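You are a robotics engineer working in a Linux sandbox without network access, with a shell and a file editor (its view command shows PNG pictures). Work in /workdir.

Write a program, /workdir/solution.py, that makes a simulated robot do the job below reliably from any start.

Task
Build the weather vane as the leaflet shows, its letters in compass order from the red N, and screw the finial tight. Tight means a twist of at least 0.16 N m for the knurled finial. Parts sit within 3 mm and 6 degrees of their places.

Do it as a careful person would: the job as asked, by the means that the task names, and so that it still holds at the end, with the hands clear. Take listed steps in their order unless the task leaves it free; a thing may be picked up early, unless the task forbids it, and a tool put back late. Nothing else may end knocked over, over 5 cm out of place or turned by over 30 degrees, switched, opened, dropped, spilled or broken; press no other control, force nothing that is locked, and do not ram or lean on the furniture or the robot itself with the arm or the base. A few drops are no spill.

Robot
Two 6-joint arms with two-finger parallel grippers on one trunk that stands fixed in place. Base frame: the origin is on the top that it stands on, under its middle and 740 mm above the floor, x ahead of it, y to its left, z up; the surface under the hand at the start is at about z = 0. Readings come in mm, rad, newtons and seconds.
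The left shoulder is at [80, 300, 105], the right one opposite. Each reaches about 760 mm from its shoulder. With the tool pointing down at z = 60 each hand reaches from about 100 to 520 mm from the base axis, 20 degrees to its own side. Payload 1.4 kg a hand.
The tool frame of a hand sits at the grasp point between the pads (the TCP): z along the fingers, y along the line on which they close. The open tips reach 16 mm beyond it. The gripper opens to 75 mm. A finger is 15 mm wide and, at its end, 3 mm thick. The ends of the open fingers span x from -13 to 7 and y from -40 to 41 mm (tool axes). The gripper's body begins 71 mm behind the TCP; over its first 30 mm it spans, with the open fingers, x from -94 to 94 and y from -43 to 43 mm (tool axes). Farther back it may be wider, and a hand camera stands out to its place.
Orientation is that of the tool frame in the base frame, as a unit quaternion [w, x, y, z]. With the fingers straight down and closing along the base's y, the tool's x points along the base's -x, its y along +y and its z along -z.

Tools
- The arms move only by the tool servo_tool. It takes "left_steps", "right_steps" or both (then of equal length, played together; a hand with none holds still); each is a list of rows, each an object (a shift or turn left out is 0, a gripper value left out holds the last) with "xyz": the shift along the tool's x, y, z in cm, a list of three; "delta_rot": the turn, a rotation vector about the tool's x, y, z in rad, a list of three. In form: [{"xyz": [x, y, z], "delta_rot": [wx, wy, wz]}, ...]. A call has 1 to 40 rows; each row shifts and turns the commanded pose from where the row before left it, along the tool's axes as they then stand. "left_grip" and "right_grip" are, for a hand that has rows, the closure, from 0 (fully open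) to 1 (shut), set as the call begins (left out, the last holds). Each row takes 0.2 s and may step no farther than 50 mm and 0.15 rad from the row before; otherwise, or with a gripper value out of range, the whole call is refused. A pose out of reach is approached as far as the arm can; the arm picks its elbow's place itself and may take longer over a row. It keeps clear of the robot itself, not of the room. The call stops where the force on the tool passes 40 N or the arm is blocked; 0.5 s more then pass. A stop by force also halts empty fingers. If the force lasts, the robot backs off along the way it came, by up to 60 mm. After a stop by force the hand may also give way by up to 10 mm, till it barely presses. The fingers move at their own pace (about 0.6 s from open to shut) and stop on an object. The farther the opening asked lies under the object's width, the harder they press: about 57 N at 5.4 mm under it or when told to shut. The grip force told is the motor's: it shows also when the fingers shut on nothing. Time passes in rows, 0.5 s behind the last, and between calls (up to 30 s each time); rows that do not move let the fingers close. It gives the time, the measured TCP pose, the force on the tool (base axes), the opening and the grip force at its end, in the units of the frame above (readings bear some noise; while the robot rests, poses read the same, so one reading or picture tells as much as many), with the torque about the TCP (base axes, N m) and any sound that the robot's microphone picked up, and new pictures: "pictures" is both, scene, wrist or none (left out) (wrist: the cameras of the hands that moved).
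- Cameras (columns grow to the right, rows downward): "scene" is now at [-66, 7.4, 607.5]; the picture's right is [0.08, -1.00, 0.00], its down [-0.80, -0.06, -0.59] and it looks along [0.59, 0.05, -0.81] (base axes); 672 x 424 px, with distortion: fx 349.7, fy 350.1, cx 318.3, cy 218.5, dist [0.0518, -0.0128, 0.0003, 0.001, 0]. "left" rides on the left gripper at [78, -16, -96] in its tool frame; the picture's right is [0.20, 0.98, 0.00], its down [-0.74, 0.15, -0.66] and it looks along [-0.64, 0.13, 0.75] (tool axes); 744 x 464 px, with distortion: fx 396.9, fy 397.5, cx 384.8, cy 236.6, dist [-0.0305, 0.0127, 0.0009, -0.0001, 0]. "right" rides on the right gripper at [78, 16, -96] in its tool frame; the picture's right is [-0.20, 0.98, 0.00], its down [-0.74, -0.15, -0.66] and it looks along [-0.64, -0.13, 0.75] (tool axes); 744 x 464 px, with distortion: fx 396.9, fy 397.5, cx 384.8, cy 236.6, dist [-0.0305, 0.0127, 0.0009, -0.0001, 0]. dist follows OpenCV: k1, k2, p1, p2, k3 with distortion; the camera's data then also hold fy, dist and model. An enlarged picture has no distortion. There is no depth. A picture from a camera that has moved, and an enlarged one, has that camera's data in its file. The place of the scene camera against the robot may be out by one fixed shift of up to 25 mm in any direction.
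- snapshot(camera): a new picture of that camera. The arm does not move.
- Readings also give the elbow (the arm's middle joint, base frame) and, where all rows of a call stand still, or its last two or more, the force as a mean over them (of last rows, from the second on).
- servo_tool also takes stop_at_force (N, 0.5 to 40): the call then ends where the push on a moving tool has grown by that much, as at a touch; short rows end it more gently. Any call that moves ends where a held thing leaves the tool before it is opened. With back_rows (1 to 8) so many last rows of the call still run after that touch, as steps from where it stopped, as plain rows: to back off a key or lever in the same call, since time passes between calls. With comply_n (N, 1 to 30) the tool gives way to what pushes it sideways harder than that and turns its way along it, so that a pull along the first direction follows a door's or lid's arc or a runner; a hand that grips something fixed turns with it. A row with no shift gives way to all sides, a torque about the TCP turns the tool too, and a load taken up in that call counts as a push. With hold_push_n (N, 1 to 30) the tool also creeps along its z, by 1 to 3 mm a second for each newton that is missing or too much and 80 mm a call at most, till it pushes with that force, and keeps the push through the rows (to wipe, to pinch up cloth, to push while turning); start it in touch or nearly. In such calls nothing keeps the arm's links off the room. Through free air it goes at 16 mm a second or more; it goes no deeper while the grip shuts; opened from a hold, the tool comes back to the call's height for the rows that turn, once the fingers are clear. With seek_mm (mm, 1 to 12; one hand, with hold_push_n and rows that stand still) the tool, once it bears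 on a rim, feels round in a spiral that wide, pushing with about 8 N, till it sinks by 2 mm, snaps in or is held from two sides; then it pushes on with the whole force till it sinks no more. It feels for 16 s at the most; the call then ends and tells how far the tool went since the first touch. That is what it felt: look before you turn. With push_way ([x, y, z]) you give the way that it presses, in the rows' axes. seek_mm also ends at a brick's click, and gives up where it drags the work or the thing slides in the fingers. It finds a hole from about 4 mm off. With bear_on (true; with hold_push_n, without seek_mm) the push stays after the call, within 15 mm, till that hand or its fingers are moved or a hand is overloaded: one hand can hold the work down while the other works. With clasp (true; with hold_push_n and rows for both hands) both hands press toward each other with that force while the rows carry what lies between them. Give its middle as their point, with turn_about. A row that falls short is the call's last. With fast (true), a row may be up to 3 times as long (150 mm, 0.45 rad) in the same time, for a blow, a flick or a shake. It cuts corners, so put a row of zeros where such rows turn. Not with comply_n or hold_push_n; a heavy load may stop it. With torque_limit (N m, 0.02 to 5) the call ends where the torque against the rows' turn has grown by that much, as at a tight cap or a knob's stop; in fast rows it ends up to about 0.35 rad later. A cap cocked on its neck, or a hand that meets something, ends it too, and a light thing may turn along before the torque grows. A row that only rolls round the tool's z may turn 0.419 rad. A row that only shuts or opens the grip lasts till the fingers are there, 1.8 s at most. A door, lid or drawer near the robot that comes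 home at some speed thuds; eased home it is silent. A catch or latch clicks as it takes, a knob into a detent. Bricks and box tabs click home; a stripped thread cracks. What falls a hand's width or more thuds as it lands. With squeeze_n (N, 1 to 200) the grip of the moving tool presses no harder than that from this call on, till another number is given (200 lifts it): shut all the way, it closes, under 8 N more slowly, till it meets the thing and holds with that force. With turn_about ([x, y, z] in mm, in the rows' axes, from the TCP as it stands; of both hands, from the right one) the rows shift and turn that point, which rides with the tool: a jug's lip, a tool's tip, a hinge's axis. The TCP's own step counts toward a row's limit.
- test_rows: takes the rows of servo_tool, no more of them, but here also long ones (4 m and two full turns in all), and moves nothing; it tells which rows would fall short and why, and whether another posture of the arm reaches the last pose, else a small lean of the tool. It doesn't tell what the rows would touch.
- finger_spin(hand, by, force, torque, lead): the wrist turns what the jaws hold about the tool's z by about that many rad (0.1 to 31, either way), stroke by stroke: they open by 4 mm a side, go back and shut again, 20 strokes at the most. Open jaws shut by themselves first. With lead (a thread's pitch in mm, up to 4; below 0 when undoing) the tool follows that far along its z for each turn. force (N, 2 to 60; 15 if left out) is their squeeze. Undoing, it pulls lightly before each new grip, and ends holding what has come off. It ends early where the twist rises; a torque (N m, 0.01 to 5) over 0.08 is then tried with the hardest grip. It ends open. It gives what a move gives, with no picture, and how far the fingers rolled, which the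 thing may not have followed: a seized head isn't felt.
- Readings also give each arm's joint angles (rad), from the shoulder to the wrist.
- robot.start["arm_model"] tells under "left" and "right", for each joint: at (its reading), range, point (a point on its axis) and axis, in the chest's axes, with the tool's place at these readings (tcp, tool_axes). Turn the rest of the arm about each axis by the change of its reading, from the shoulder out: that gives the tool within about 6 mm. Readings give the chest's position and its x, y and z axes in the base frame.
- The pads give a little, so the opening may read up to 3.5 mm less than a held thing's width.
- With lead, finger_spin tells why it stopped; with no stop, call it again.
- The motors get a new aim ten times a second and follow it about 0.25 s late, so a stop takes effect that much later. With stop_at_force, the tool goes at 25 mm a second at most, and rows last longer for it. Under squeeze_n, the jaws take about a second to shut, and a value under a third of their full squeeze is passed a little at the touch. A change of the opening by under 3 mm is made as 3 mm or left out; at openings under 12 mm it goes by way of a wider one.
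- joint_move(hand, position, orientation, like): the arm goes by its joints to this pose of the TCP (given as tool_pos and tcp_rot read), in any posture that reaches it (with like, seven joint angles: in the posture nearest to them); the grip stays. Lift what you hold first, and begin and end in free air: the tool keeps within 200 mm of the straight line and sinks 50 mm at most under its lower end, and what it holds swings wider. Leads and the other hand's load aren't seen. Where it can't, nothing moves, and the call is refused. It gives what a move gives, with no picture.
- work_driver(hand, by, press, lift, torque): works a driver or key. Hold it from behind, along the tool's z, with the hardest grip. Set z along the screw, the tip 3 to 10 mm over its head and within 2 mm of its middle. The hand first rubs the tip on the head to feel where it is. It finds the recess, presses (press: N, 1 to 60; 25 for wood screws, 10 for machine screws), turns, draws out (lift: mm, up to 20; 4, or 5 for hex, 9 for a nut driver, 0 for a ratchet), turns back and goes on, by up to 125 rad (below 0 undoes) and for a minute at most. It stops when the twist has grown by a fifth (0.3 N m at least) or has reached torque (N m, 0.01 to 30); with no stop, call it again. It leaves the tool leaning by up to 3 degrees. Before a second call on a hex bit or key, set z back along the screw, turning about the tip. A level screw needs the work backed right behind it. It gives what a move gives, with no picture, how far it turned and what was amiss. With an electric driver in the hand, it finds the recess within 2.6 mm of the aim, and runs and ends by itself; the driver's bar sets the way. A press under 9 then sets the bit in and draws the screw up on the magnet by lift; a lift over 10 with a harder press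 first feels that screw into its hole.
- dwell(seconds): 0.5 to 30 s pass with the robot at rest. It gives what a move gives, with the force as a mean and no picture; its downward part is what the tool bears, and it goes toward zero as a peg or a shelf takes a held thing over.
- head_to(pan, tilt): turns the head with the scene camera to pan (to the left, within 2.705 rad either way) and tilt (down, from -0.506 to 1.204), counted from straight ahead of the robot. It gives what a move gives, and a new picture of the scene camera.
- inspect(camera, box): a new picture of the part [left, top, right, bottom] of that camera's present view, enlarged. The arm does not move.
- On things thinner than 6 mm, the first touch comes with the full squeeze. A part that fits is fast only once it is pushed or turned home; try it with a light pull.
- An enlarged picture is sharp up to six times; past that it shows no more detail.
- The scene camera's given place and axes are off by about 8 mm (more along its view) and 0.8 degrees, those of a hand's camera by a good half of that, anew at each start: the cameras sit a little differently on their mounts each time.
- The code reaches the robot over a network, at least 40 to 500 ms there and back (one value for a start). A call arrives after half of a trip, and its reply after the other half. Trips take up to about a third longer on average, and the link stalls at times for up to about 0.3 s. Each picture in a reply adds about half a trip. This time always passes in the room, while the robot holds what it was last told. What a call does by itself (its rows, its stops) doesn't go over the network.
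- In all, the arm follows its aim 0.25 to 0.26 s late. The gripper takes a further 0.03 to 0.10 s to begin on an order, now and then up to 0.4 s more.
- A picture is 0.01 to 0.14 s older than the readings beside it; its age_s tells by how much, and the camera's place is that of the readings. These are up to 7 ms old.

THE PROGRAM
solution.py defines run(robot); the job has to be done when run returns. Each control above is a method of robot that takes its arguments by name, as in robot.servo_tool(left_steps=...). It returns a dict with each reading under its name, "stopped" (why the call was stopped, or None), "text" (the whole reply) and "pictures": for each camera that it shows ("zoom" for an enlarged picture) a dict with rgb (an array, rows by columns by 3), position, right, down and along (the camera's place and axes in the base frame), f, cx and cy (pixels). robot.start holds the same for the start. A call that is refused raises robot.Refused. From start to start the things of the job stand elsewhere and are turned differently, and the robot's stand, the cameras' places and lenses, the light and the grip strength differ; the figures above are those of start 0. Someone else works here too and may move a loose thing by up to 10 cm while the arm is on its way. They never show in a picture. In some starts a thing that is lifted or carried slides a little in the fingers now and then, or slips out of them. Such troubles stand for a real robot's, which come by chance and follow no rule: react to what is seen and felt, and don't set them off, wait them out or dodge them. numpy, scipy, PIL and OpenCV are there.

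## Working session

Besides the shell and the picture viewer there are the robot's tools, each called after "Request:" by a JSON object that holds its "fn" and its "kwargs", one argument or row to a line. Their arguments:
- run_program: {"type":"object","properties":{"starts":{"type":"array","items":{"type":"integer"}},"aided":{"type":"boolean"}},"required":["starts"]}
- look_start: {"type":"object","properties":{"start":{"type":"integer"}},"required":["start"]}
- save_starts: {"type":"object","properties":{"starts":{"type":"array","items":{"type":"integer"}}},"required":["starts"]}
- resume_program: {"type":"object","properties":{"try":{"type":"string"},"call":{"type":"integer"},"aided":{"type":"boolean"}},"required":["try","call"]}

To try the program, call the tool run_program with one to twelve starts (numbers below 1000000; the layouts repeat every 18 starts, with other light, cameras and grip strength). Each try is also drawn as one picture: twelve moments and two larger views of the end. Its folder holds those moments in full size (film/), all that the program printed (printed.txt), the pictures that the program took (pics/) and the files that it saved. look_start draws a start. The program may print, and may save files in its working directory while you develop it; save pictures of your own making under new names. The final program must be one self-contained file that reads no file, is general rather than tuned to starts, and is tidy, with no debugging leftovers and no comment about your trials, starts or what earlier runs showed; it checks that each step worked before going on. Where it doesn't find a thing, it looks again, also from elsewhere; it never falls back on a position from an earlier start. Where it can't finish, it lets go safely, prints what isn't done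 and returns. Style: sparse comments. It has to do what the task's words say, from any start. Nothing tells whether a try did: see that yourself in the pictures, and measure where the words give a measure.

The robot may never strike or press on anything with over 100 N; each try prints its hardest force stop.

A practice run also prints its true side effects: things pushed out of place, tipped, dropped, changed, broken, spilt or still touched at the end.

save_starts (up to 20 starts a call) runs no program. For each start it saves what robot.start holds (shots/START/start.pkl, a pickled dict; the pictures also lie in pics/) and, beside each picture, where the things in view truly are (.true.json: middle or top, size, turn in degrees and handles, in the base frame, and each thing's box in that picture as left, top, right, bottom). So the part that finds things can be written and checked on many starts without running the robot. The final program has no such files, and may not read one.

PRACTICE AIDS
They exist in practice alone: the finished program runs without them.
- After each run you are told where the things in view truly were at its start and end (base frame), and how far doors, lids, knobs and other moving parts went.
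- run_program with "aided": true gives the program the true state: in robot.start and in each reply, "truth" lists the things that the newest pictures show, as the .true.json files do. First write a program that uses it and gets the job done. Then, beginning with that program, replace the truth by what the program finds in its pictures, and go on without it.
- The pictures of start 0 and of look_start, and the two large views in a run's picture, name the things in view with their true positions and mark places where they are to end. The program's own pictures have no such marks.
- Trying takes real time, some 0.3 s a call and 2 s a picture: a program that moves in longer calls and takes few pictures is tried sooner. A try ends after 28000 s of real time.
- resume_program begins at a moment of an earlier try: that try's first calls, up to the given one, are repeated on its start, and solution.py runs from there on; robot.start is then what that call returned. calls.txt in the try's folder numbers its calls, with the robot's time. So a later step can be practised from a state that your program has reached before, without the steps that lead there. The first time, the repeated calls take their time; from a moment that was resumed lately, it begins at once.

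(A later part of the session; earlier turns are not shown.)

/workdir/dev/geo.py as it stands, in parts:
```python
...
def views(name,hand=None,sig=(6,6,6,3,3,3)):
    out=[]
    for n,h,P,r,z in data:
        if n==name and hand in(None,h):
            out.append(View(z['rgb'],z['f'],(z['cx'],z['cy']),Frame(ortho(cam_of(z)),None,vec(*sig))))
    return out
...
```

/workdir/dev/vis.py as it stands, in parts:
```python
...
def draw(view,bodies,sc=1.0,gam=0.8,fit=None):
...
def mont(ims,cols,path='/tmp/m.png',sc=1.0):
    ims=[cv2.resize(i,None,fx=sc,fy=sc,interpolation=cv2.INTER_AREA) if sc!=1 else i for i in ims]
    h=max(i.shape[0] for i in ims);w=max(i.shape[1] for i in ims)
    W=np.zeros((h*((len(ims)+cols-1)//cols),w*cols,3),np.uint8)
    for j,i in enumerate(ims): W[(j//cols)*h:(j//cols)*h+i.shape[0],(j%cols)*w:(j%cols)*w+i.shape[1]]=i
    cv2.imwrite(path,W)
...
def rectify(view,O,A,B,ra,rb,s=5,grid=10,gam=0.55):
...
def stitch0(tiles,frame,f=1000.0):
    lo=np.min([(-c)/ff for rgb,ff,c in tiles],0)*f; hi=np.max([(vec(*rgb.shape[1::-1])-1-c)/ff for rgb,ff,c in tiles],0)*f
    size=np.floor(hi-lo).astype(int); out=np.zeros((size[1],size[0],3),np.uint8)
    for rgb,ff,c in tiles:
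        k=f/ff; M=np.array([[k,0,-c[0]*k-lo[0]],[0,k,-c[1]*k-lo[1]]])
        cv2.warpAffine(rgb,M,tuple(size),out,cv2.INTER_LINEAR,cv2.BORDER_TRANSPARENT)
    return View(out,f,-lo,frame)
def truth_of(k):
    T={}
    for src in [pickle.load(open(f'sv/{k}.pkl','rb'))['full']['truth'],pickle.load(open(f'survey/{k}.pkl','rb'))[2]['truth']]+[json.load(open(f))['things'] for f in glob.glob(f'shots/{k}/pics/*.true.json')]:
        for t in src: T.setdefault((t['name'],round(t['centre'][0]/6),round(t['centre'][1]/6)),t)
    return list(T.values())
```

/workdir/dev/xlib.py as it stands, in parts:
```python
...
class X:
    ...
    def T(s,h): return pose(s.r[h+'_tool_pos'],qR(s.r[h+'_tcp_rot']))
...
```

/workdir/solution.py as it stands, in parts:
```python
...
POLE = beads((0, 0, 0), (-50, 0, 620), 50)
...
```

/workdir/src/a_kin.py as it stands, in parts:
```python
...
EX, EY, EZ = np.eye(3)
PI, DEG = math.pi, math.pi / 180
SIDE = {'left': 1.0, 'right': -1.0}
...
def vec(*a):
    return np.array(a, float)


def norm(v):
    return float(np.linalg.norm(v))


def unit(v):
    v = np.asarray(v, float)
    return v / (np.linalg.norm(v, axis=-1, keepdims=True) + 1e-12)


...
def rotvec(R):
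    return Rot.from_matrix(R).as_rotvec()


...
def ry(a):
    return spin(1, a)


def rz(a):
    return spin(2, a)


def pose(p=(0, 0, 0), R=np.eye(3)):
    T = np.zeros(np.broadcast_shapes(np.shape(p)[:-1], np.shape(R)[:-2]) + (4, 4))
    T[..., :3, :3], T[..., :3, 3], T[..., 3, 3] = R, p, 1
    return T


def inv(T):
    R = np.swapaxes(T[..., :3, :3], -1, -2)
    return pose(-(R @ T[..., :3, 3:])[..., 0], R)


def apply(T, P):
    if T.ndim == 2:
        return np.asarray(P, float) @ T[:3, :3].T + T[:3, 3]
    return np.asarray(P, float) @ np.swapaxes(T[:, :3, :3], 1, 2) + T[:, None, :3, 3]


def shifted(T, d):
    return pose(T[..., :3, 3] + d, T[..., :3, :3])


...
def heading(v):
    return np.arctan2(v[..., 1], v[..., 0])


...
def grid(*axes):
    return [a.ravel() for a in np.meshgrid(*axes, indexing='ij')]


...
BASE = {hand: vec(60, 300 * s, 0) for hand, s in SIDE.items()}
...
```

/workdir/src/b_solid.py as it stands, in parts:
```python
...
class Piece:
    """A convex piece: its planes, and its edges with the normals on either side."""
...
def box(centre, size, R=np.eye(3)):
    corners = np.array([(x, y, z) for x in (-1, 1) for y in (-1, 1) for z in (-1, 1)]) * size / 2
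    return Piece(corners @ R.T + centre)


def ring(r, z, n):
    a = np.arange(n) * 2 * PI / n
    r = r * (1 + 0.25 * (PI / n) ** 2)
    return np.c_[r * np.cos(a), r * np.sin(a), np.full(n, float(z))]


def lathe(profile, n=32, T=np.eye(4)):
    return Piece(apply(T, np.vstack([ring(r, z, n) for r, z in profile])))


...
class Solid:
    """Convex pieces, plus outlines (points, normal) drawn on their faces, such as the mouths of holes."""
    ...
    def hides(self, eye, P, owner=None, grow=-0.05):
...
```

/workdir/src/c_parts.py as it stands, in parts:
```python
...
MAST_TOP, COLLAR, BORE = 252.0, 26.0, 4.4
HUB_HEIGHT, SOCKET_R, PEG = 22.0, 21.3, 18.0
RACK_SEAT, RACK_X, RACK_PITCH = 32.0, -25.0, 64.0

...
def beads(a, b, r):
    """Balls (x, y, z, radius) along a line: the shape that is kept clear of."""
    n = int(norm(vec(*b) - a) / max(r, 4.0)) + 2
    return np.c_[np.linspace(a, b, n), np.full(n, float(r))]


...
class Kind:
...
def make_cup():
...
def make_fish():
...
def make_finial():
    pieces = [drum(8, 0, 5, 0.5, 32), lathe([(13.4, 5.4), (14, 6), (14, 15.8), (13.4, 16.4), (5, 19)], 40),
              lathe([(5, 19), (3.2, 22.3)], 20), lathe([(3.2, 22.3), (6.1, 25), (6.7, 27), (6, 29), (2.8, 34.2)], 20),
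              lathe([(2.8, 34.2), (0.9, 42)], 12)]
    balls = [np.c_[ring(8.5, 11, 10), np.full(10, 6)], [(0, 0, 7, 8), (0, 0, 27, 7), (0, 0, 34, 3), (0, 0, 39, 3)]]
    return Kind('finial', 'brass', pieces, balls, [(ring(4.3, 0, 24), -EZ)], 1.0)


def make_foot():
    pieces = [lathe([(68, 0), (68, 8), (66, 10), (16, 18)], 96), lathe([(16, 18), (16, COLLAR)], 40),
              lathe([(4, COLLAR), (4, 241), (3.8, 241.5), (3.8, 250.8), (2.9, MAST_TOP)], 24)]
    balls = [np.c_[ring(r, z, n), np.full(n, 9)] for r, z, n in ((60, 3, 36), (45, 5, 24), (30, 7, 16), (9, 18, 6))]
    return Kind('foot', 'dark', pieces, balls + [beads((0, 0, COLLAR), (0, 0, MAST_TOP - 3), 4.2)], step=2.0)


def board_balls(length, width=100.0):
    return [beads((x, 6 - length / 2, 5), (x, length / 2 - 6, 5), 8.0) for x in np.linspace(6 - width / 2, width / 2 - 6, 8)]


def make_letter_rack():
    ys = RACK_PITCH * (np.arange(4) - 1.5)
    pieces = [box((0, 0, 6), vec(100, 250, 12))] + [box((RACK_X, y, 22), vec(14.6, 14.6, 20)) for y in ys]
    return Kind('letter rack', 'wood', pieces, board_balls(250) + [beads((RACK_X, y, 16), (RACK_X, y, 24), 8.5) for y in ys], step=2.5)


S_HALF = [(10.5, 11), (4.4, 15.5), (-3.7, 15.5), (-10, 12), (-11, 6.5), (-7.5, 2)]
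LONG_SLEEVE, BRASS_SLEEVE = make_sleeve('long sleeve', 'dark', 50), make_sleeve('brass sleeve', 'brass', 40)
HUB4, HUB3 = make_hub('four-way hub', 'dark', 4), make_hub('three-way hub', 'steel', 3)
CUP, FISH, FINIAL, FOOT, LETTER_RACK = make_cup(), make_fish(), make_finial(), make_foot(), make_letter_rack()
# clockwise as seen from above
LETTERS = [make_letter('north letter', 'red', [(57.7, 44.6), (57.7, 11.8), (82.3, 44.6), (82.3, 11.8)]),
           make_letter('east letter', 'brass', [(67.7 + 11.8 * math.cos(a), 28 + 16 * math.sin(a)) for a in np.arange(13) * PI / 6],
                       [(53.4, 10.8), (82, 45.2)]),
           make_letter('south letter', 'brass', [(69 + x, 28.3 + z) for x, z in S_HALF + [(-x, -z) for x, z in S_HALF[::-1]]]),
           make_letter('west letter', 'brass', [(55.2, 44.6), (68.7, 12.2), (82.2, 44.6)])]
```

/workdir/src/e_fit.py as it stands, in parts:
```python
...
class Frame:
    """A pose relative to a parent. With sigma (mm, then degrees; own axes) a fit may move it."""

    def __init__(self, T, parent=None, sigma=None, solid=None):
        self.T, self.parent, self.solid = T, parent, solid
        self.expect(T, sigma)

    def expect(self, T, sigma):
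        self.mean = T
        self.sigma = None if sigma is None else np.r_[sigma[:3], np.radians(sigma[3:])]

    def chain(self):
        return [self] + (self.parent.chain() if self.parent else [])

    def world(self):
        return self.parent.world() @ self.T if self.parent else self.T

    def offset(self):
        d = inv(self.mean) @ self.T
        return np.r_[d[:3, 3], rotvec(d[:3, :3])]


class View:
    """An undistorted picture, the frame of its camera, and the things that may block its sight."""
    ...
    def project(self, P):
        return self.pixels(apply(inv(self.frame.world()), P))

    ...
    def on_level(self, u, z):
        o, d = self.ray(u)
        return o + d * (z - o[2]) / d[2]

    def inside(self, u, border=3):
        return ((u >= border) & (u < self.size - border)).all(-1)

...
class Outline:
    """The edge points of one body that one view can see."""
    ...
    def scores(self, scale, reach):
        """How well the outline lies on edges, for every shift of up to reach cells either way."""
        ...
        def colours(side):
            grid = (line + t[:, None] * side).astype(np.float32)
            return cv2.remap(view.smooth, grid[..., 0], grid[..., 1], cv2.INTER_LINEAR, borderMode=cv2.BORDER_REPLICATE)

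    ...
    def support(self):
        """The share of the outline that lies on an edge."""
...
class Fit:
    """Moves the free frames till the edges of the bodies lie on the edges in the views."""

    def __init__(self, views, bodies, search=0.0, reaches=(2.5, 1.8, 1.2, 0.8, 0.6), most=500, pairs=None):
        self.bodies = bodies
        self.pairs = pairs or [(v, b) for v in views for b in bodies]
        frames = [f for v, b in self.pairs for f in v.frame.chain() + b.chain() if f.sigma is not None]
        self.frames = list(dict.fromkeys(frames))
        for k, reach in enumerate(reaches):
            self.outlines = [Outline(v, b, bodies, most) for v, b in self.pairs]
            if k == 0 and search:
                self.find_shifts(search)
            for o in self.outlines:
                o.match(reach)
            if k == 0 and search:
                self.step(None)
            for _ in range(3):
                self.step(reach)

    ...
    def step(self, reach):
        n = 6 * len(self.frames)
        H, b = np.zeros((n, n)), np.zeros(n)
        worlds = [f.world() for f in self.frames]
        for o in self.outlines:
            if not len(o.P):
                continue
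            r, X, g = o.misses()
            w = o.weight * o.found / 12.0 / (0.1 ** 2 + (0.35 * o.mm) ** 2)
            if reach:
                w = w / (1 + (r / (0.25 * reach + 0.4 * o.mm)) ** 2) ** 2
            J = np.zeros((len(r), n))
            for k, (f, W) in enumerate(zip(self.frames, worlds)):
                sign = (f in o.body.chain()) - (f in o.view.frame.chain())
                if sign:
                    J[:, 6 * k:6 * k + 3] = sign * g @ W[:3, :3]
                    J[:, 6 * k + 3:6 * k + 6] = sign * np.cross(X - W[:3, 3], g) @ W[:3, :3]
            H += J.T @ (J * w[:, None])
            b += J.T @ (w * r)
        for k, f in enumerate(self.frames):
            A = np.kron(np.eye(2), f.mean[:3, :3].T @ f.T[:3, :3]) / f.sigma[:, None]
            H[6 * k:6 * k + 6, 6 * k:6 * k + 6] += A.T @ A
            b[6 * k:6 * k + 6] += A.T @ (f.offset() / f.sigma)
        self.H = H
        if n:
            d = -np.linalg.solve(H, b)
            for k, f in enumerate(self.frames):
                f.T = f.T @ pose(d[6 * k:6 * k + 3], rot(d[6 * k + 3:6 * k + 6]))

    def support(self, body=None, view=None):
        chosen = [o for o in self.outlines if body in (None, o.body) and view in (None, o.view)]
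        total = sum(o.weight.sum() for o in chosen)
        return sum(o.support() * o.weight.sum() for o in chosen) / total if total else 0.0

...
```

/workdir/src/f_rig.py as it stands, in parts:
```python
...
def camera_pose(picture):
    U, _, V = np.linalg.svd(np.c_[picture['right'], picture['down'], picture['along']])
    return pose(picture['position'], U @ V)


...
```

View /tmp/m.png

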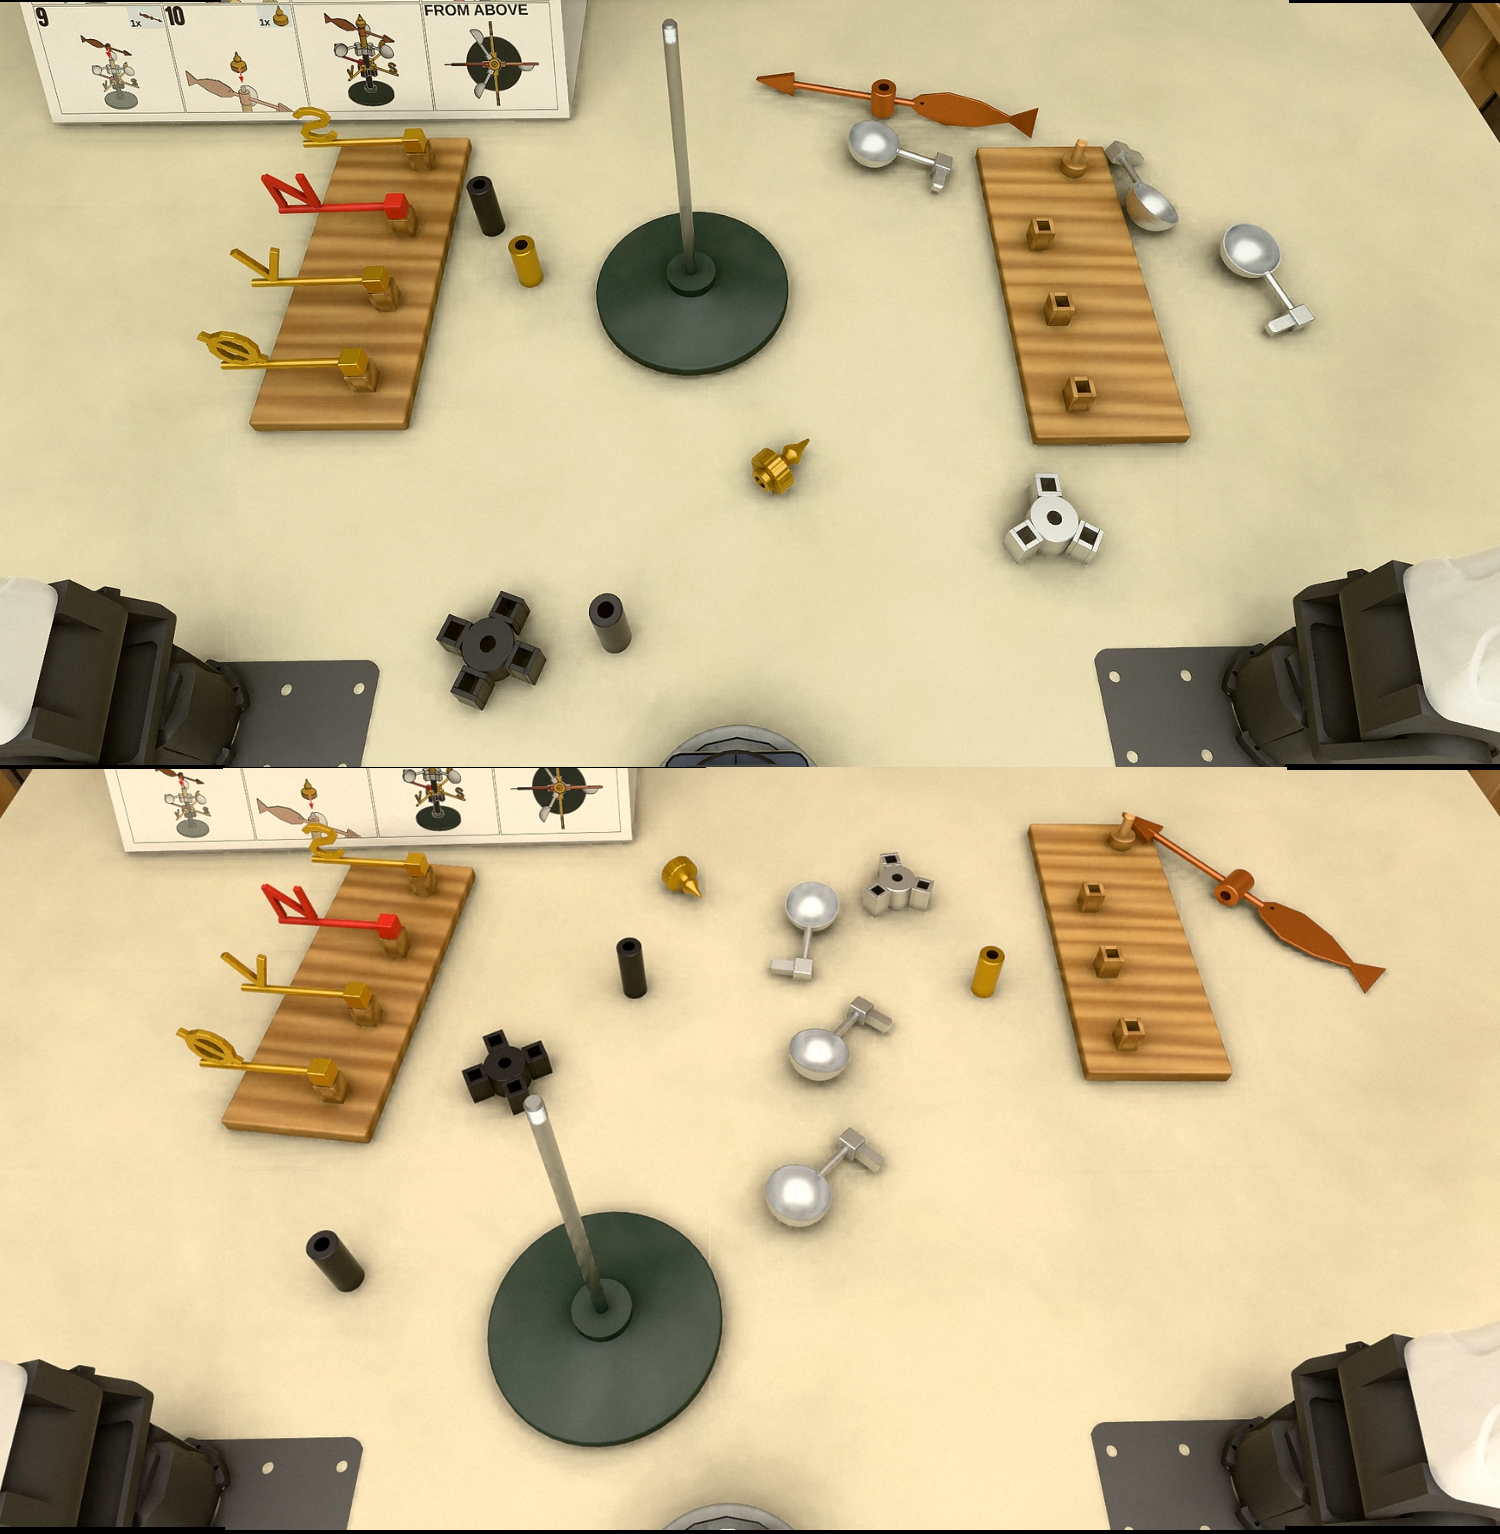

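View /tmp/m1.png

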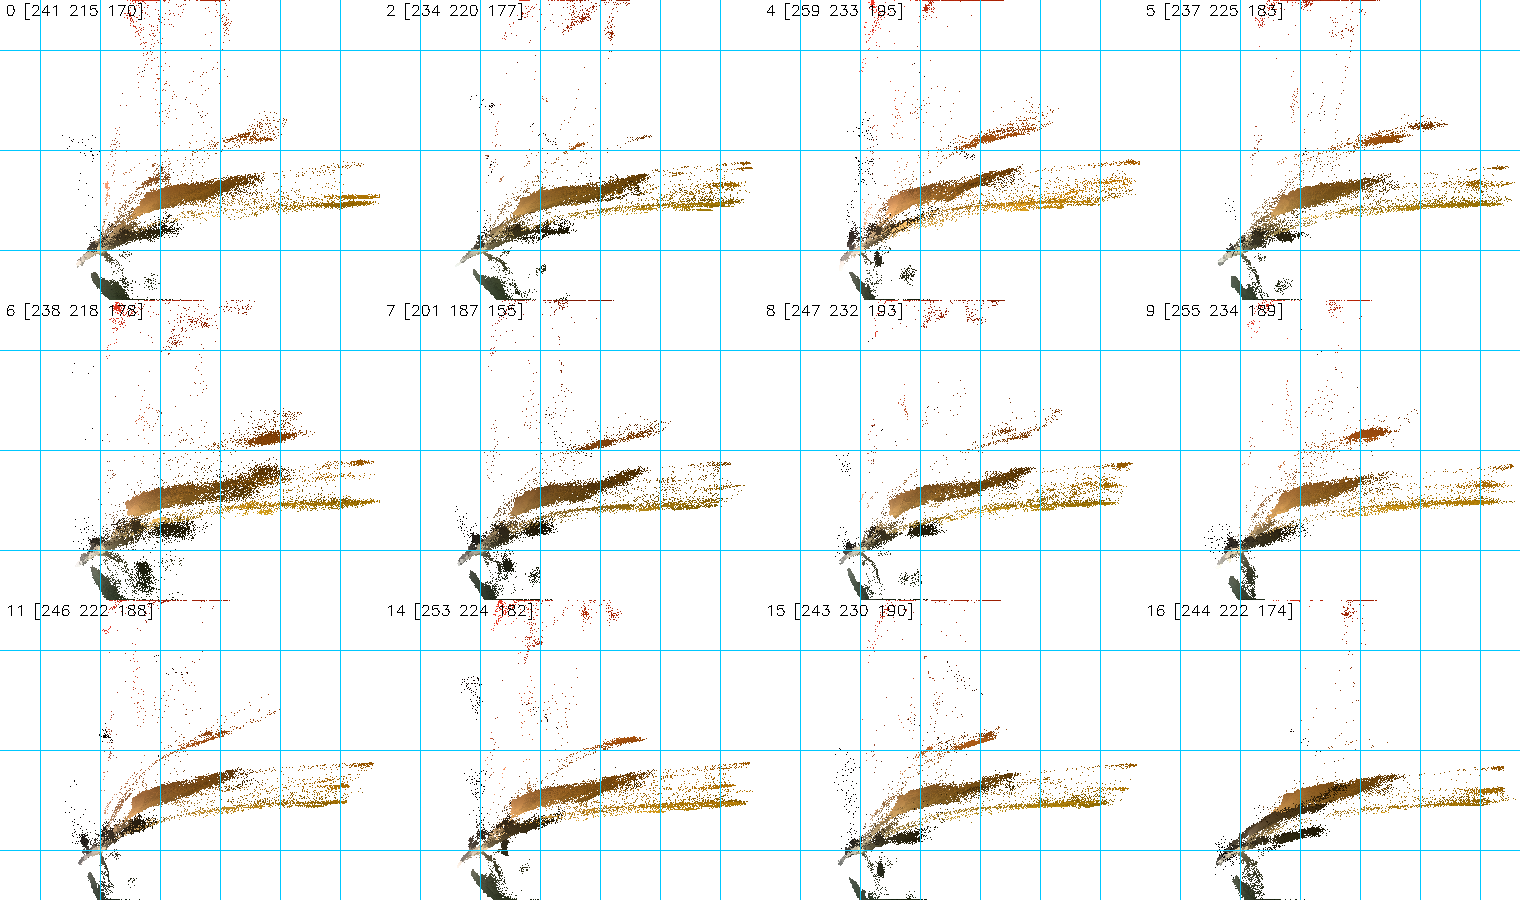

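```bash
cd /workdir; python - <<'EOF'
s=open('src/e_fit.py').read()
s=s.replace("With sigma (mm, then degrees; own axes) a fit may move it.","With sigma (mm, then degrees; the parent's axes) a fit may move it.")
s=s.replace("""        d = inv(self.mean) @ self.T
        return np.r_[d[:3, 3], rotvec(d[:3, :3])]""","""        return np.r_[self.T[:3, 3] - self.mean[:3, 3], rotvec(self.T[:3, :3] @ self.mean[:3, :3].T)]""")
s=s.replace("A = np.kron(np.eye(2), f.mean[:3, :3].T @ f.T[:3, :3]) / f.sigma[:, None]","A = np.kron(np.eye(2), f.T[:3, :3]) / f.sigma[:, None]")
open('src/e_fit.py','w').write(s)
EOF
cat > dev/d3.py <<'EOF'
exec(open('/workdir/dev/vis.py').read())
cams=pickle.load(open('dev/cams.pkl','rb'))
ims=[]
for k in (4,):
    d=pickle.load(open(f'sv/{k}.pkl','rb')); v=stitch0(d['tiles'],Frame(cams[k]))
    for t in truth_of(k):
        if 'rack' in t['name']:
            print(t); R=rz(t['yaw']*DEG); c=vec(*t['centre'][:2],0)
            for z in (12,32): ims.append(rectify(v,c+z*EZ,R[:,1],-R[:,0],(-140,140),(-65,65),2.6,10,0.8))
mont(ims,2)
for k in (0,2,4,5,6,7,8,9,11,14,15,16,17):
    d=pickle.load(open(f'sv/{k}.pkl','rb')); p=d['full']['pictures']['scene']
    Km=np.array([[p['f'],0,p['cx']],[0,p['fy'],p['cy']],[0,0,1]]); im=cv2.undistort(p['rgb'],Km,np.array(p['dist']))
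    v=View(im,p['f'],(p['cx'],p['cy']),Frame(cams[k]))
    col=v.smooth[:200,400:420].mean((1,2)); y=np.argmax(np.diff(col)[40:])+40.5
    g=(v.smooth.min(2)>0.72*np.median(v.smooth[200:330,200:450].min(2))).astype(np.uint8); g[int(y)-3:]=0; g[:,400:]=0
    g=cv2.morphologyEx(g,cv2.MORPH_OPEN,np.ones((2,2)))
    n,l,st,_=cv2.connectedComponentsWithStats(g); j=1+np.argmax(st[1:,4]); P=np.argwhere(l==j)[:,::-1]
    a,b=P[np.argmin(P.sum(1))],P[np.argmin(P[:,1]-P[:,0])]
    print(k,'wall',v.on_level((410,y),0)[0].round(),'top corners',a,b,[ (z,v.on_level(a,z).round()[:2],v.on_level(b,z).round()[:2]) for z in (280,)])
    if k in(5,9):
        m=stitch0(d['tiles'],Frame(cams[k])); U=[(302,124),(820,119)] if k==5 else [(373,86),(882,74)]
        print('   bottom',[m.on_level(u,0).round() for u in U])
EOF
python dev/d3.py
```

```text
{'name': 'wind cup rack', 'centre': [413.0, -373.0, 22.0], 'size': [100.0, 250.0, 44.0], 'yaw': -89.0, 'tilt': 0, 'foot_top_z': [0.0, 44.0], 'box': [412, 191, 495, 287]}
0 wall 781.0 top corners [14 37] [251   6] [(280, array([650., 599.]), array([823., 152.]))]
2 wall 728.0 top corners [35 42] [243  46] [(280, array([603., 535.]), array([599., 137.]))]
4 wall 778.0 top corners [136  80] [292  79] [(280, array([663., 460.]), array([670.,  67.]))]
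5 wall 731.0 top corners [71 11] [268   7] [(280, array([984., 717.]), array([1021.,  132.]))]
   bottom [array([514., 559.,   0.]), array([515., 137.,   0.])]
6 wall 777.0 top corners [142  59] [337  60] [(280, array([614., 368.]), array([617., -26.]))]
7 wall 778.0 top corners [145  83] [296  81] [(280, array([666., 465.]), array([661.,  67.]))]
8 wall 731.0 top corners [93 83] [255  81] [(280, array([607., 537.]), array([615., 147.]))]
9 wall 776.0 top corners [52 11] [286   7] [(280, array([981., 756.]), array([995.,  66.]))]
   bottom [array([557., 508.,   0.]), array([564.,  81.,   0.])]
11 wall 778.0 top corners [113  75] [259  79] [(280, array([680., 536.]), array([652., 145.]))]
14 wall 779.0 top corners [138  79] [289  90] [(280, array([636., 446.]), array([576.,  60.]))]
15 wall 784.0 top corners [133  58] [306  63] [(280, array([684., 409.]), array([672.,   9.]))]
16 wall 780.0 top corners [34 72] [199  68] [(280, array([664., 687.]), array([692., 286.]))]
17 wall 778.0 top corners [136  11] [310   8] [(280, array([1256.,  767.]), array([1308.,   64.]))]
```

View /tmp/m.png

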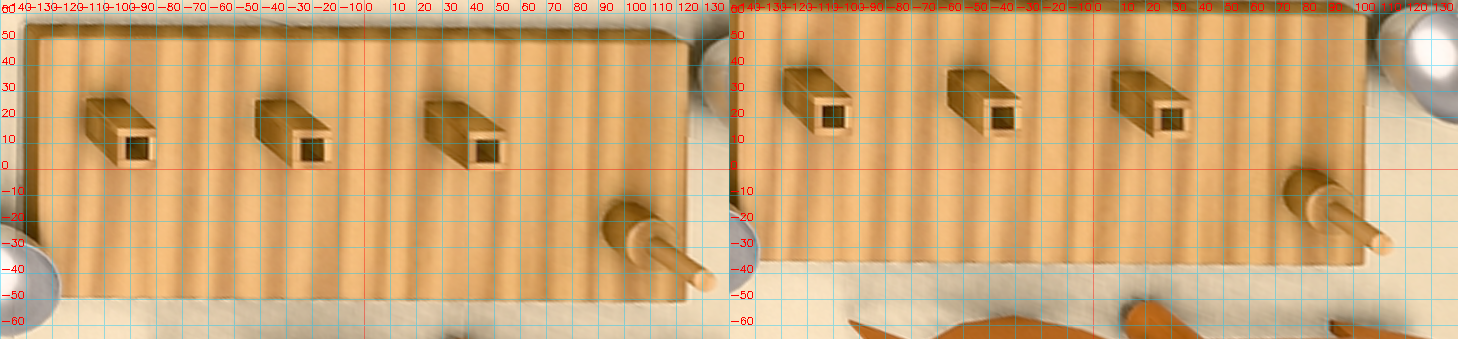

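```bash
cd /workdir; python - <<'EOF'
s=open('src/c_parts.py').read()
a=s.index('def make_foot'); b=s.index('S_HALF')
s=s[:a]+'''def make_foot():
    pieces = [lathe([(68, 0), (68, 8), (66, 10), (16, 18)], 96), lathe([(16, 18), (16, COLLAR)], 40),
              lathe([(4, COLLAR), (4, 241), (3.8, 241.5), (3.8, 250.8), (2.9, MAST_TOP)], 24)]
    balls = [np.c_[ring(r, z, n), np.full(n, 9)] for r, z, n in ((60, 3, 36), (45, 5, 24), (30, 7, 16), (9, 18, 6))]
    return Kind('foot', 'green', pieces, balls + [beads((0, 0, COLLAR), (0, 0, MAST_TOP - 3), 4.2)], step=2.0)


def make_rack(name, sockets, posts):
    pieces = [box((0, 0, 6), vec(100, 240, 12))] + [box((x, y, 22), vec(13, 13, 20)) for x, y, _ in RACK_SEATS[:sockets]]
    balls = [beads((x, -114, 5.5), (x, 114, 5.5), 7.5) for x in np.linspace(-44, 44, 11)]
    balls += [beads((x, y, 16), (x, y, 25), 8) for x, y, _ in RACK_SEATS[:sockets]]
    for x, y in posts:
        pieces += [lathe(profile, 20, pose((x, y, 0))) for profile in ([(10, 12), (10, 24)], [(3.7, 24), (3.7, 44)])]
        balls += [[(x, y, 15, 11)], beads((x, y, 26), (x, y, 41), 4)]
    return Kind(name, 'wood', pieces, balls, step=2.5)


def make_leaflet():
    lean = pose(R=ry(30 * DEG))
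    balls = [beads(apply(lean, (6, -205, z)), apply(lean, (6, 205, z)), 10) for z in np.arange(6, 297, 14)]
    return Kind('leaflet', 'paper', [box(apply(lean, (1, 0, 148.5)), vec(2, 422, 297), lean[:3, :3])], balls, step=4)


def make_base_plate():
    rim = [(26 * s + 10 * math.cos(a), 90 * t + 10 * math.sin(a), z) for s in (1, -1) for t in (1, -1)
           for a in np.arange(16) * PI / 8 for z in (0, 2)]
    return Solid([Piece(rim)], [(ring(3, 2, 12) + (20, y, 0), EZ) for y in (-90, -50, 50, 90)])


'''+s[b:]
s=s.replace("RACK_SEAT, RACK_X, RACK_PITCH = 32.0, -25.0, 64.0","RACK_SEATS = [vec(-20, y, 32) for y in (-96, -32, 32, 96)]")
s=s.replace("CUP, FISH, FINIAL, FOOT, LETTER_RACK = make_cup(), make_fish(), make_finial(), make_foot(), make_letter_rack()",
"CUP, FISH, FINIAL, FOOT = make_cup(), make_fish(), make_finial(), make_foot()\nLETTER_RACK, CUP_RACK = make_rack('letter rack', 4, []), make_rack('cup rack', 3, [(22, 98)])\nLEAFLET, BASE_PLATE = make_leaflet(), make_base_plate()")
s+='''

def tipped(*ups):
    """Attitudes that bring these directions of a part to the top."""
    return [Rot.align_vectors([EZ], [unit(up)])[0].as_matrix() for up in ups]


def any_way_up(n):
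    z, a = (np.arange(n) + 0.5) * 2 / n - 1, np.arange(n) * 2.39996
    return tipped(*np.c_[np.sqrt(1 - z * z) * np.cos(a), np.sqrt(1 - z * z) * np.sin(a), z])


# how each kind comes to rest on the table, how it may lean on other things, and the turn after which it looks the same
for kinds, rests, leans, period in (
        ([LONG_SLEEVE, BRASS_SLEEVE], tipped(EZ, EX), tipped((1, 0, 0.4)), PI),
        ([HUB4], tipped(EZ, -EZ), any_way_up(60), PI / 2),
        ([HUB3], tipped(EZ, -EZ), any_way_up(60), 2 * PI / 3),
        ([CUP], tipped((-0.19, 1, 0)), any_way_up(90), 2 * PI),
        ([FISH], tipped((0.04, 0, 1)), tipped(*[(x, math.cos(a), math.sin(a)) for x in (-0.17, 0, 0.17) for a in np.arange(12) * PI / 6]), 2 * PI),
        ([FINIAL], tipped(EX, EZ), tipped((1, 0, -0.5), (1, 0, 0.5), (1, 0, 1)), 2 * PI),
        (LETTERS, tipped(EY, -EY), any_way_up(60), 2 * PI),
        ([LETTER_RACK, CUP_RACK, FOOT, LEAFLET], tipped(EZ), [], 2 * PI)):
    for kind in kinds:
        kind.rests, kind.leans, kind.period = rests, leans, period
'''
open('src/c_parts.py','w').write(s)
EOF
cat > src/g_find.py <<'EOF'


# ---------------------------------------------------------------- finding things

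FLAT = (15, 15, 0.7, 0.4, 0.4, 15)
LOOSE = (15, 15, 5, 20, 20, 20)
WIDE_REACHES = (6, 4.5, 3, 2, 1.4, 1.0)


class Thing(Frame):
    def __init__(self, kind, T):
        super().__init__(T, solid=kind.solid)
        self.kind, self.quality = kind, 0.0

    def balls(self):
        return np.c_[apply(self.world(), self.kind.balls[:, :3]), self.kind.balls[:, 3]]

    def middle(self):
        return apply(self.world(), self.solid.centre)

    def attach(self, parent):
        self.T, self.parent = self.world() if parent is None else inv(parent.world()) @ self.world(), parent
        self.expect(self.T, None)


def resting(kind, R, place):
    """The pose with attitude R that touches the table and has its middle over a place."""
    P = kind.solid.points @ R.T
    return pose(np.r_[(place - R @ kind.solid.centre)[:2], -P[:, 2].min()], R)


def stitch(views, f=1000.0):
    """One view from several enlargements of the same camera."""
    low = np.min([-v.centre / v.f for v in views], 0) * f
    size = (np.max([(v.size - 1 - v.centre) / v.f for v in views], 0) * f - low).astype(int)
    rgb = np.zeros((size[1], size[0], 3), np.uint8)
    for v in views:
        k = f / v.f
        cv2.warpAffine(v.rgb, np.c_[k * np.eye(2), -k * v.centre - low], tuple(size), rgb, cv2.INTER_LINEAR, cv2.BORDER_TRANSPARENT)
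    return View(rgb, f, -low, views[0].frame, views[0].blockers)


class Sight:
    """A view of the table, with its pixels sorted by their colour against the table's."""

    def __init__(self, view, wall):
        self.view = view
        log = np.log(view.smooth + 8)
        small = cv2.resize(log, None, fx=1 / 8, fy=1 / 8, interpolation=cv2.INTER_AREA)
        y, x = np.indices(small.shape[:2]) * 8.0 + 3.5
        T = view.frame.world()
        rays = np.dstack([(np.dstack([x, y]) - view.centre) / view.f, np.ones_like(x)]) @ T[:3, :3].T
        P = T[:3, 3] - rays * T[2, 3] / np.minimum(rays[..., 2:], -0.01)
        table = (P[..., 0] > 20) & (P[..., 0] < wall + 25) & (abs(P[..., 1]) < 590)
        pixels = small[table] if table.any() else small.reshape(-1, 3)
        level = np.median(pixels[pixels.sum(1) >= np.percentile(pixels.sum(1), 40)], 0) + 0 * small
        for tolerance in (0.2, 0.12, 0.08, 0.06):
            d = small - level
            bare = ((abs(d.mean(2)) < tolerance) & (np.ptp(d, axis=2) < 0.6 * tolerance) & table).astype(np.float32)
            level = (cv2.GaussianBlur(bare[..., None] * small, (0, 0), 9) + 0.003 * level) / (cv2.GaussianBlur(bare, (0, 0), 9)[..., None] + 0.003)
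        size = log.shape[1::-1]
        r, g, b = np.moveaxis(log - cv2.resize(level.astype(np.float32), size), 2, 0)
        light, red, yellow = (r + g) / 2, r - g, g - b
        warm = red - 0.15 * yellow
        self.table = cv2.resize(table.astype(np.uint8), size) & (view.rgb.max(2) > 0)
        self.colours = {'dark': (light < -0.85) & (abs(red) < 0.3) & (yellow < 0.9), 'green': (light < -0.5) & (red < -0.07),
                        'red': red > 0.8, 'copper': (warm > 0.32) & (red < 0.85), 'brass': (yellow > 0.55) & (warm < 0.11) & (red > 0.08) & (light > -1.3),
                        'wood': (yellow > 0.18) & (abs(warm - 0.2) < 0.09) & (light > -1.4),
                        'steel': (yellow + 0.3 * light < -0.065) & (light > -1.1) & (abs(red) < 0.13)}

    def mask(self, balls, spare=1.5):
        out = np.zeros(self.table.shape, np.uint8)
        C = apply(inv(self.view.frame.world()), balls[:, :3])
        for u, z, r in zip(self.view.pixels(C), C[:, 2], balls[:, 3]):
            if z > 2 * r and abs(u).max() < 1e4:
                cv2.circle(out, (int(u[0]), int(u[1])), int((r + spare) / z * self.view.f) + 1, 1, -1)
        return out > 0

    def mm(self, u):
        return norm(self.view.on_level(u, 15) - self.view.frame.world()[:3, 3]) / self.view.f

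    def seeds(self, free, blur, count):
        """The middles of the largest patches in a mask."""
        mm = 4 * self.mm(self.view.size / 2)
        density = cv2.GaussianBlur(cv2.resize(free.astype(np.float32), None, fx=0.25, fy=0.25, interpolation=cv2.INTER_AREA), (0, 0), blur / mm)
        peaks = np.argwhere((density >= ndimage.maximum_filter(density, int(2.5 * blur / mm) | 1)) & (density > 0.1))
        return [p[::-1] * 4.0 + 1.5 for p in sorted(peaks, key=lambda p: -density[tuple(p)])[:count]]

    def fill(self, thing, others=()):
        """The share of a thing's visible body that has its colour."""
        P, eye = apply(thing.world(), core_of(thing.kind)), self.view.frame.world()[:3, 3]
        seen = self.view.inside(self.view.project(P))
        for other in list(others) + [f for f, _ in self.view.blockers]:
            O = inv(other.world())
            seen &= ~other.solid.hides(apply(O, eye), apply(O, P), grow=0.5)
        u = self.view.project(P[seen]).round().astype(int)
        return float(self.colours[thing.kind.colour][u[:, 1], u[:, 0]].mean()) if len(u) else 0.0

    def guesses(self, kind, seed, free, attitudes):
        """The poses near a seed, one for each of the best attitudes, whose body lies on its colour and outline on edges."""
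        view, mm, size = self.view, self.mm(seed), kind.solid.radius
        yaws = np.arange(0, 2 * PI, min(0.26, 8 / size))
        poses = []
        for R in attitudes:
            T = resting(kind, R, np.zeros(3))
            place = view.on_level(seed, apply(T, kind.solid.centre)[2]) * (1, 1, 0)
            upright = abs(R[2, 2]) > 0.999
            poses.append(pose(place, rz(yaws[yaws < (kind.period if upright else 2 * PI)])) @ T)
        poses = np.concatenate(poses)
        scale = max(1, round(max(1.3, size / 45) / mm))
        reach = int(min(0.75 * size, 60) / mm / scale) + 2
        paint = cv2.resize(free.astype(np.float32), None, fx=1 / scale, fy=1 / scale, interpolation=cv2.INTER_AREA)
        cells = ((view.project(apply(poses, core_of(kind))) + 0.5) / scale).astype(int)

        def painted(cells, d, paint):
            x = np.clip(cells[..., :1] + d, 0, paint.shape[1] - 1)
            y = np.clip(cells[..., 1:] + d, 0, paint.shape[0] - 1)
            return paint[y[..., None], x[..., None, :]].mean(-3)

        d = np.arange(-reach, reach + 1)
        soft = cv2.GaussianBlur(paint, (0, 0), 1.2)
        rough = np.concatenate([painted(cells[k:k + 200], d[::3], soft).max((1, 2)) for k in range(0, len(cells), 200)])
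        found = []
        for k in np.argsort(-rough)[:70]:
            thing = Thing(kind, poses[k])
            outline = Outline(view, thing, most=140)
            if len(outline.P) > 10:
                score = outline.scores(scale, reach) / outline.weight.sum() + 0.35 * painted(cells[k], d, paint)
                y, x = np.unravel_index(score.argmax(), score.shape)
                middle = thing.middle()
                shift = view.on_level(view.project(middle) + vec(d[x], d[y]) * scale, middle[2]) - middle
                found.append((score.max(), shifted(poses[k], shift)))
        return [T for _, T in sorted(found, key=lambda f: -f[0])]

    def judge(self, thing, others, sigma, reaches=WIDE_REACHES):
        """Fits a thing to the view and rates the result."""
        pivot = Frame(pose(thing.middle()), sigma=sigma)
        thing.attach(pivot)
        near = [o for o in others if o is not thing]
        fit = Fit([self.view], [thing], reaches=reaches, most=160, others=near)
        thing.attach(None)
        outline = fit.outlines[0]
        shown = outline.weight.sum() / max(outline.whole, 1.0)
        thing.quality = fit.support() * min(1.0, 0.6 + 0.65 * self.fill(thing, near)) * min(1.0, 0.4 + 2 * shown)
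        return thing

    def best(self, kind, seed, free, others, leaning):
        attitudes, sigma, tries = (kind.leans, LOOSE, 10) if leaning else (kind.rests, FLAT if kind not in (FISH, CUP) else (15, 15, 1.5, 3, 3, 15), 4)
        guesses = self.guesses(kind, seed, free, attitudes)[:tries] if attitudes else []
        return max((self.judge(Thing(kind, T), others, sigma) for T in guesses), key=lambda t: t.quality, default=None)

    def hunt(self, kinds, known, hidden, least=0.6):
        """Looks for things of one colour among the patches that no known thing explains; best matches first."""
        kinds, found, tried = list(kinds), [], {}
        colour = self.colours[kinds[0].colour] & (self.table > 0)
        blur = min(35.0, max(7.0, min(k.solid.radius for k in kinds) / 4))
        for leaning, good in ((False, 0.8), (True, least)):
            while kinds:
                known_here = [t.balls() for t in known + found if t.kind.colour != 'wood' or t.kind.colour == kinds[0].colour]
                free = colour & ~self.mask(np.vstack([hidden] + known_here))
                options = []
                for seed in self.seeds(free, blur, len(kinds) + 3):
                    near = [t for t in known + found if norm(self.view.project(t.middle()) - seed) * self.mm(seed) < t.solid.radius + 140]
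                    for kind in set(kinds):
                        for way in {False, leaning}:
                            key = (kind, way, *(seed // 8), len(near))
                            if key not in tried:
                                tried[key] = self.best(kind, seed, free, near, way)
                            if tried[key] and self.fill_left(tried[key], free) > 0.25:
                                options.append((tried[key].quality + 0.04 * (not way), tried[key]))
                rating, thing = max(options, key=lambda o: o[0], default=(0, None))
                if rating < good:
                    break
                found.append(thing)
                kinds.remove(thing.kind)
        return found

    def fill_left(self, thing, free):
        u = np.clip(self.view.project(apply(thing.world(), core_of(thing.kind))), 0, self.view.size - 1).astype(int)
        return free[u[:, 1], u[:, 0]].mean()


def core_of(kind):
    """Some points spread through the body of a kind."""
    balls = kind.balls[kind.balls[:, 2] < 60]
    return balls[np.linspace(0, len(balls) - 1, min(len(balls), 40)).astype(int), :3]


def find_wall(view):
    """How far ahead the table ends."""
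    x, y = grid(np.arange(560, 1000, 4.0), np.linspace(-420, -60, 13))
    u = np.clip(view.project(np.c_[x, y, 0 * x]), 0, view.size - 1).astype(int)
    level = np.median(view.smooth[u[:, 1], u[:, 0], 2].reshape(-1, 13), 1)
    return float(x[::13][np.argmax(level[:-3] - level[3:]) + 1])


def find_leaflet(view, wall):
    found = []
    for x, y, yaw in zip(*grid(wall - vec(200, 260), np.arange(-450, 560, 80), np.arange(-15, 16, 3) * DEG)):
        thing = Thing(LEAFLET, pose((x, y, 0), rz(yaw)))
        outline = Outline(view, thing, most=150, self_hiding=False)
        if len(outline.P) > 10:
            score = outline.scores(2, 12)
            j, i = np.unravel_index(score.argmax(), score.shape)
            middle = thing.middle()
            thing.T = shifted(thing.T, view.on_level(view.project(middle) + vec(i - 12, j - 12) * 2, middle[2]) - middle)
            found.append((score.max(), thing))
    best = [t for _, t in sorted(found, key=lambda f: -f[0])[:8]]
    for thing in best:
        thing.expect(thing.T, (30, 30, 2, 0.3, 2, 8))
        thing.quality = Fit([view], [thing], reaches=(14, 10, 7, 5, 3), most=200).support()
        thing.expect(thing.T, None)
    return max(best, key=lambda t: t.quality)


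def find_letters(sight, rack):
    """The letters that stand in the sockets of their rack."""
    options = [(sight.judge(Thing(kind, rack.T @ pose(seat + 1.0 * EZ, ry(0.04))), [], (1.5, 1.5, 1.5, 2, 2, 2), WIDE_REACHES[2:]), k)
               for kind in LETTERS for k, seat in enumerate(RACK_SEATS)]
    found = {}
    for thing, k in sorted(options, key=lambda o: -o[0].quality):
        if thing.quality > 0.6 and k not in found and all(t.kind is not thing.kind for t in found.values()):
            found[k] = thing
    return list(found.values())


def calibrate_scene(view, things):
    """Corrects the scene camera by the arms' base plates and by things that stand flat on the table."""
    plates = [Frame(pose(BASE[hand]), sigma=(30, 30, 0.1, 0.1, 0.1, 2), solid=BASE_PLATE) for hand in SIDE]
    for plate_frame in plates:
        Fit([view], [plate_frame], search=45, reaches=(3, 2, 1.5))
    for thing in things:
        thing.expect(pose(thing.T[:3, 3] * (1, 1, 0), rz(heading(thing.T[:3, 0]))), (40, 40, 0.3, 0.1, 0.1, 10))
    view.frame.expect(pose(), (15, 15, 15, 1, 1, 1))
    for slack in (8, 2, 0.5):
        for plate_frame in plates:
            plate_frame.expect(plate_frame.mean, (slack, slack, 0.1, 0.1, 0.1, slack / 4))
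        Fit([view], plates + things, reaches=(3, 1.5), most=200)
    for frame in things + [view.frame]:
        frame.expect(frame.T, None)
EOF
python - <<'EOF'
s=open('/workdir/src/e_fit.py').read()
s=s.replace("most=500, pairs=None):","most=500, pairs=None, others=()):").replace("Outline(v, b, bodies, most)","Outline(v, b, list(bodies) + list(others), most)")
open('/workdir/src/e_fit.py','w').write(s)
EOF
cat > dev/d4.py <<'EOF'
exec(open('/workdir/dev/vis.py').read())
cams=pickle.load(open('dev/cams.pkl','rb'))
ims=[]
HID=np.vstack([POLE]+[beads(BASE[h]+(0,s*y,0),BASE[h]+(0,s*y,0)+(0,0,z),r) for h,s in SIDE.items() for y,z,r in ((-70,1,48),(0,160,62),(60,260,70))])
for k in map(int,sys.argv[1:]):
    t0=time.time()
    d=pickle.load(open(f'sv/{k}.pkl','rb')); p=d['full']['pictures']['scene']
    head=Frame(camera_pose(p)); cam=Frame(pose(),head); v=stitch0(d['tiles'],cam)
    Km=np.array([[p['f'],0,p['cx']],[0,p['fy'],p['cy']],[0,0,1]]); ov=View(cv2.undistort(p['rgb'],Km,np.array(p['dist'])),p['f'],(p['cx'],p['cy']),cam)
    s=Sight(v,760); free=s.colours['green']&(s.table>0)
    seed=s.seeds(free,30,1)[0]
    foot=Thing(FOOT,pose(v.on_level(seed,12)*(1,1,0))); foot.expect(foot.T,(30,30,20,1.2,1.2,1))
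    F=Fit([v],[foot],search=20,reaches=WIDE_REACHES); foot.quality=F.support()
    calibrate_scene(v,[foot])
    wall=find_wall(ov); s=Sight(v,wall); known=[foot,find_leaflet(ov,wall)]
    known+=s.hunt([LETTER_RACK,CUP_RACK],known,HID,0.45)
    for t in known:
        if t.kind is LETTER_RACK: known+=find_letters(s,t)
    t1=time.time()
    for kinds in ([HUB4,LONG_SLEEVE,LONG_SLEEVE],[FISH],[FINIAL,BRASS_SLEEVE],[HUB3,CUP,CUP,CUP]):
        known+=s.hunt(kinds,known,HID)
    calibrate_scene(v,[t for t in known if t.kind in (FOOT,HUB3,HUB4,LONG_SLEEVE,BRASS_SLEEVE,LETTER_RACK,CUP_RACK) and t.T[2,2]>0.999 and t.quality>0.7])
    tr=truth_of(k); out=[]
    for t in known:
        c=t.middle(); e=min([(norm(c[:2]-x['centre'][:2]),x) for x in tr if t.kind.name in x['name']] or [(-1,None)],key=lambda a:a[0])
        out.append(f"{t.kind.name[:5]} {t.quality:.2f}"+(f"/{e[0]:.0f}" if e[0]>2.5 else ''))
    print(k,len(known),'wall',wall,f'{t1-t0:.0f}+{time.time()-t1:.0f}s',' '.join(out),flush=True)
    pickle.dump((wall,cam.world(),[(t.kind.name,t.world(),t.quality) for t in known]),open(f'sv/found{k}.pkl','wb'))
    ims.append(draw(v,known)[:,200:1800])
mont(ims[:2],1,sc=0.9)
EOF
python dev/d4.py 5 9
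```

```text
5 11 wall 728.0 2+12s foot 0.89/3 leafl 0.90 cup r 0.71 lette 0.70/4 long  0.93 fish  0.84/9 brass 0.93 finia 0.65/317 wind  0.77 wind  0.71/6 wind  0.67/5
9 14 wall 776.0 2+13s foot 0.87/3 leafl 0.91 lette 0.74/575 cup r 0.65 long  0.94 long  0.93 four- 0.77 fish  0.86/10 brass 0.95/3 finia 0.79 wind  0.76/3 three 0.64 wind  0.62/21 wind  0.58/8
```

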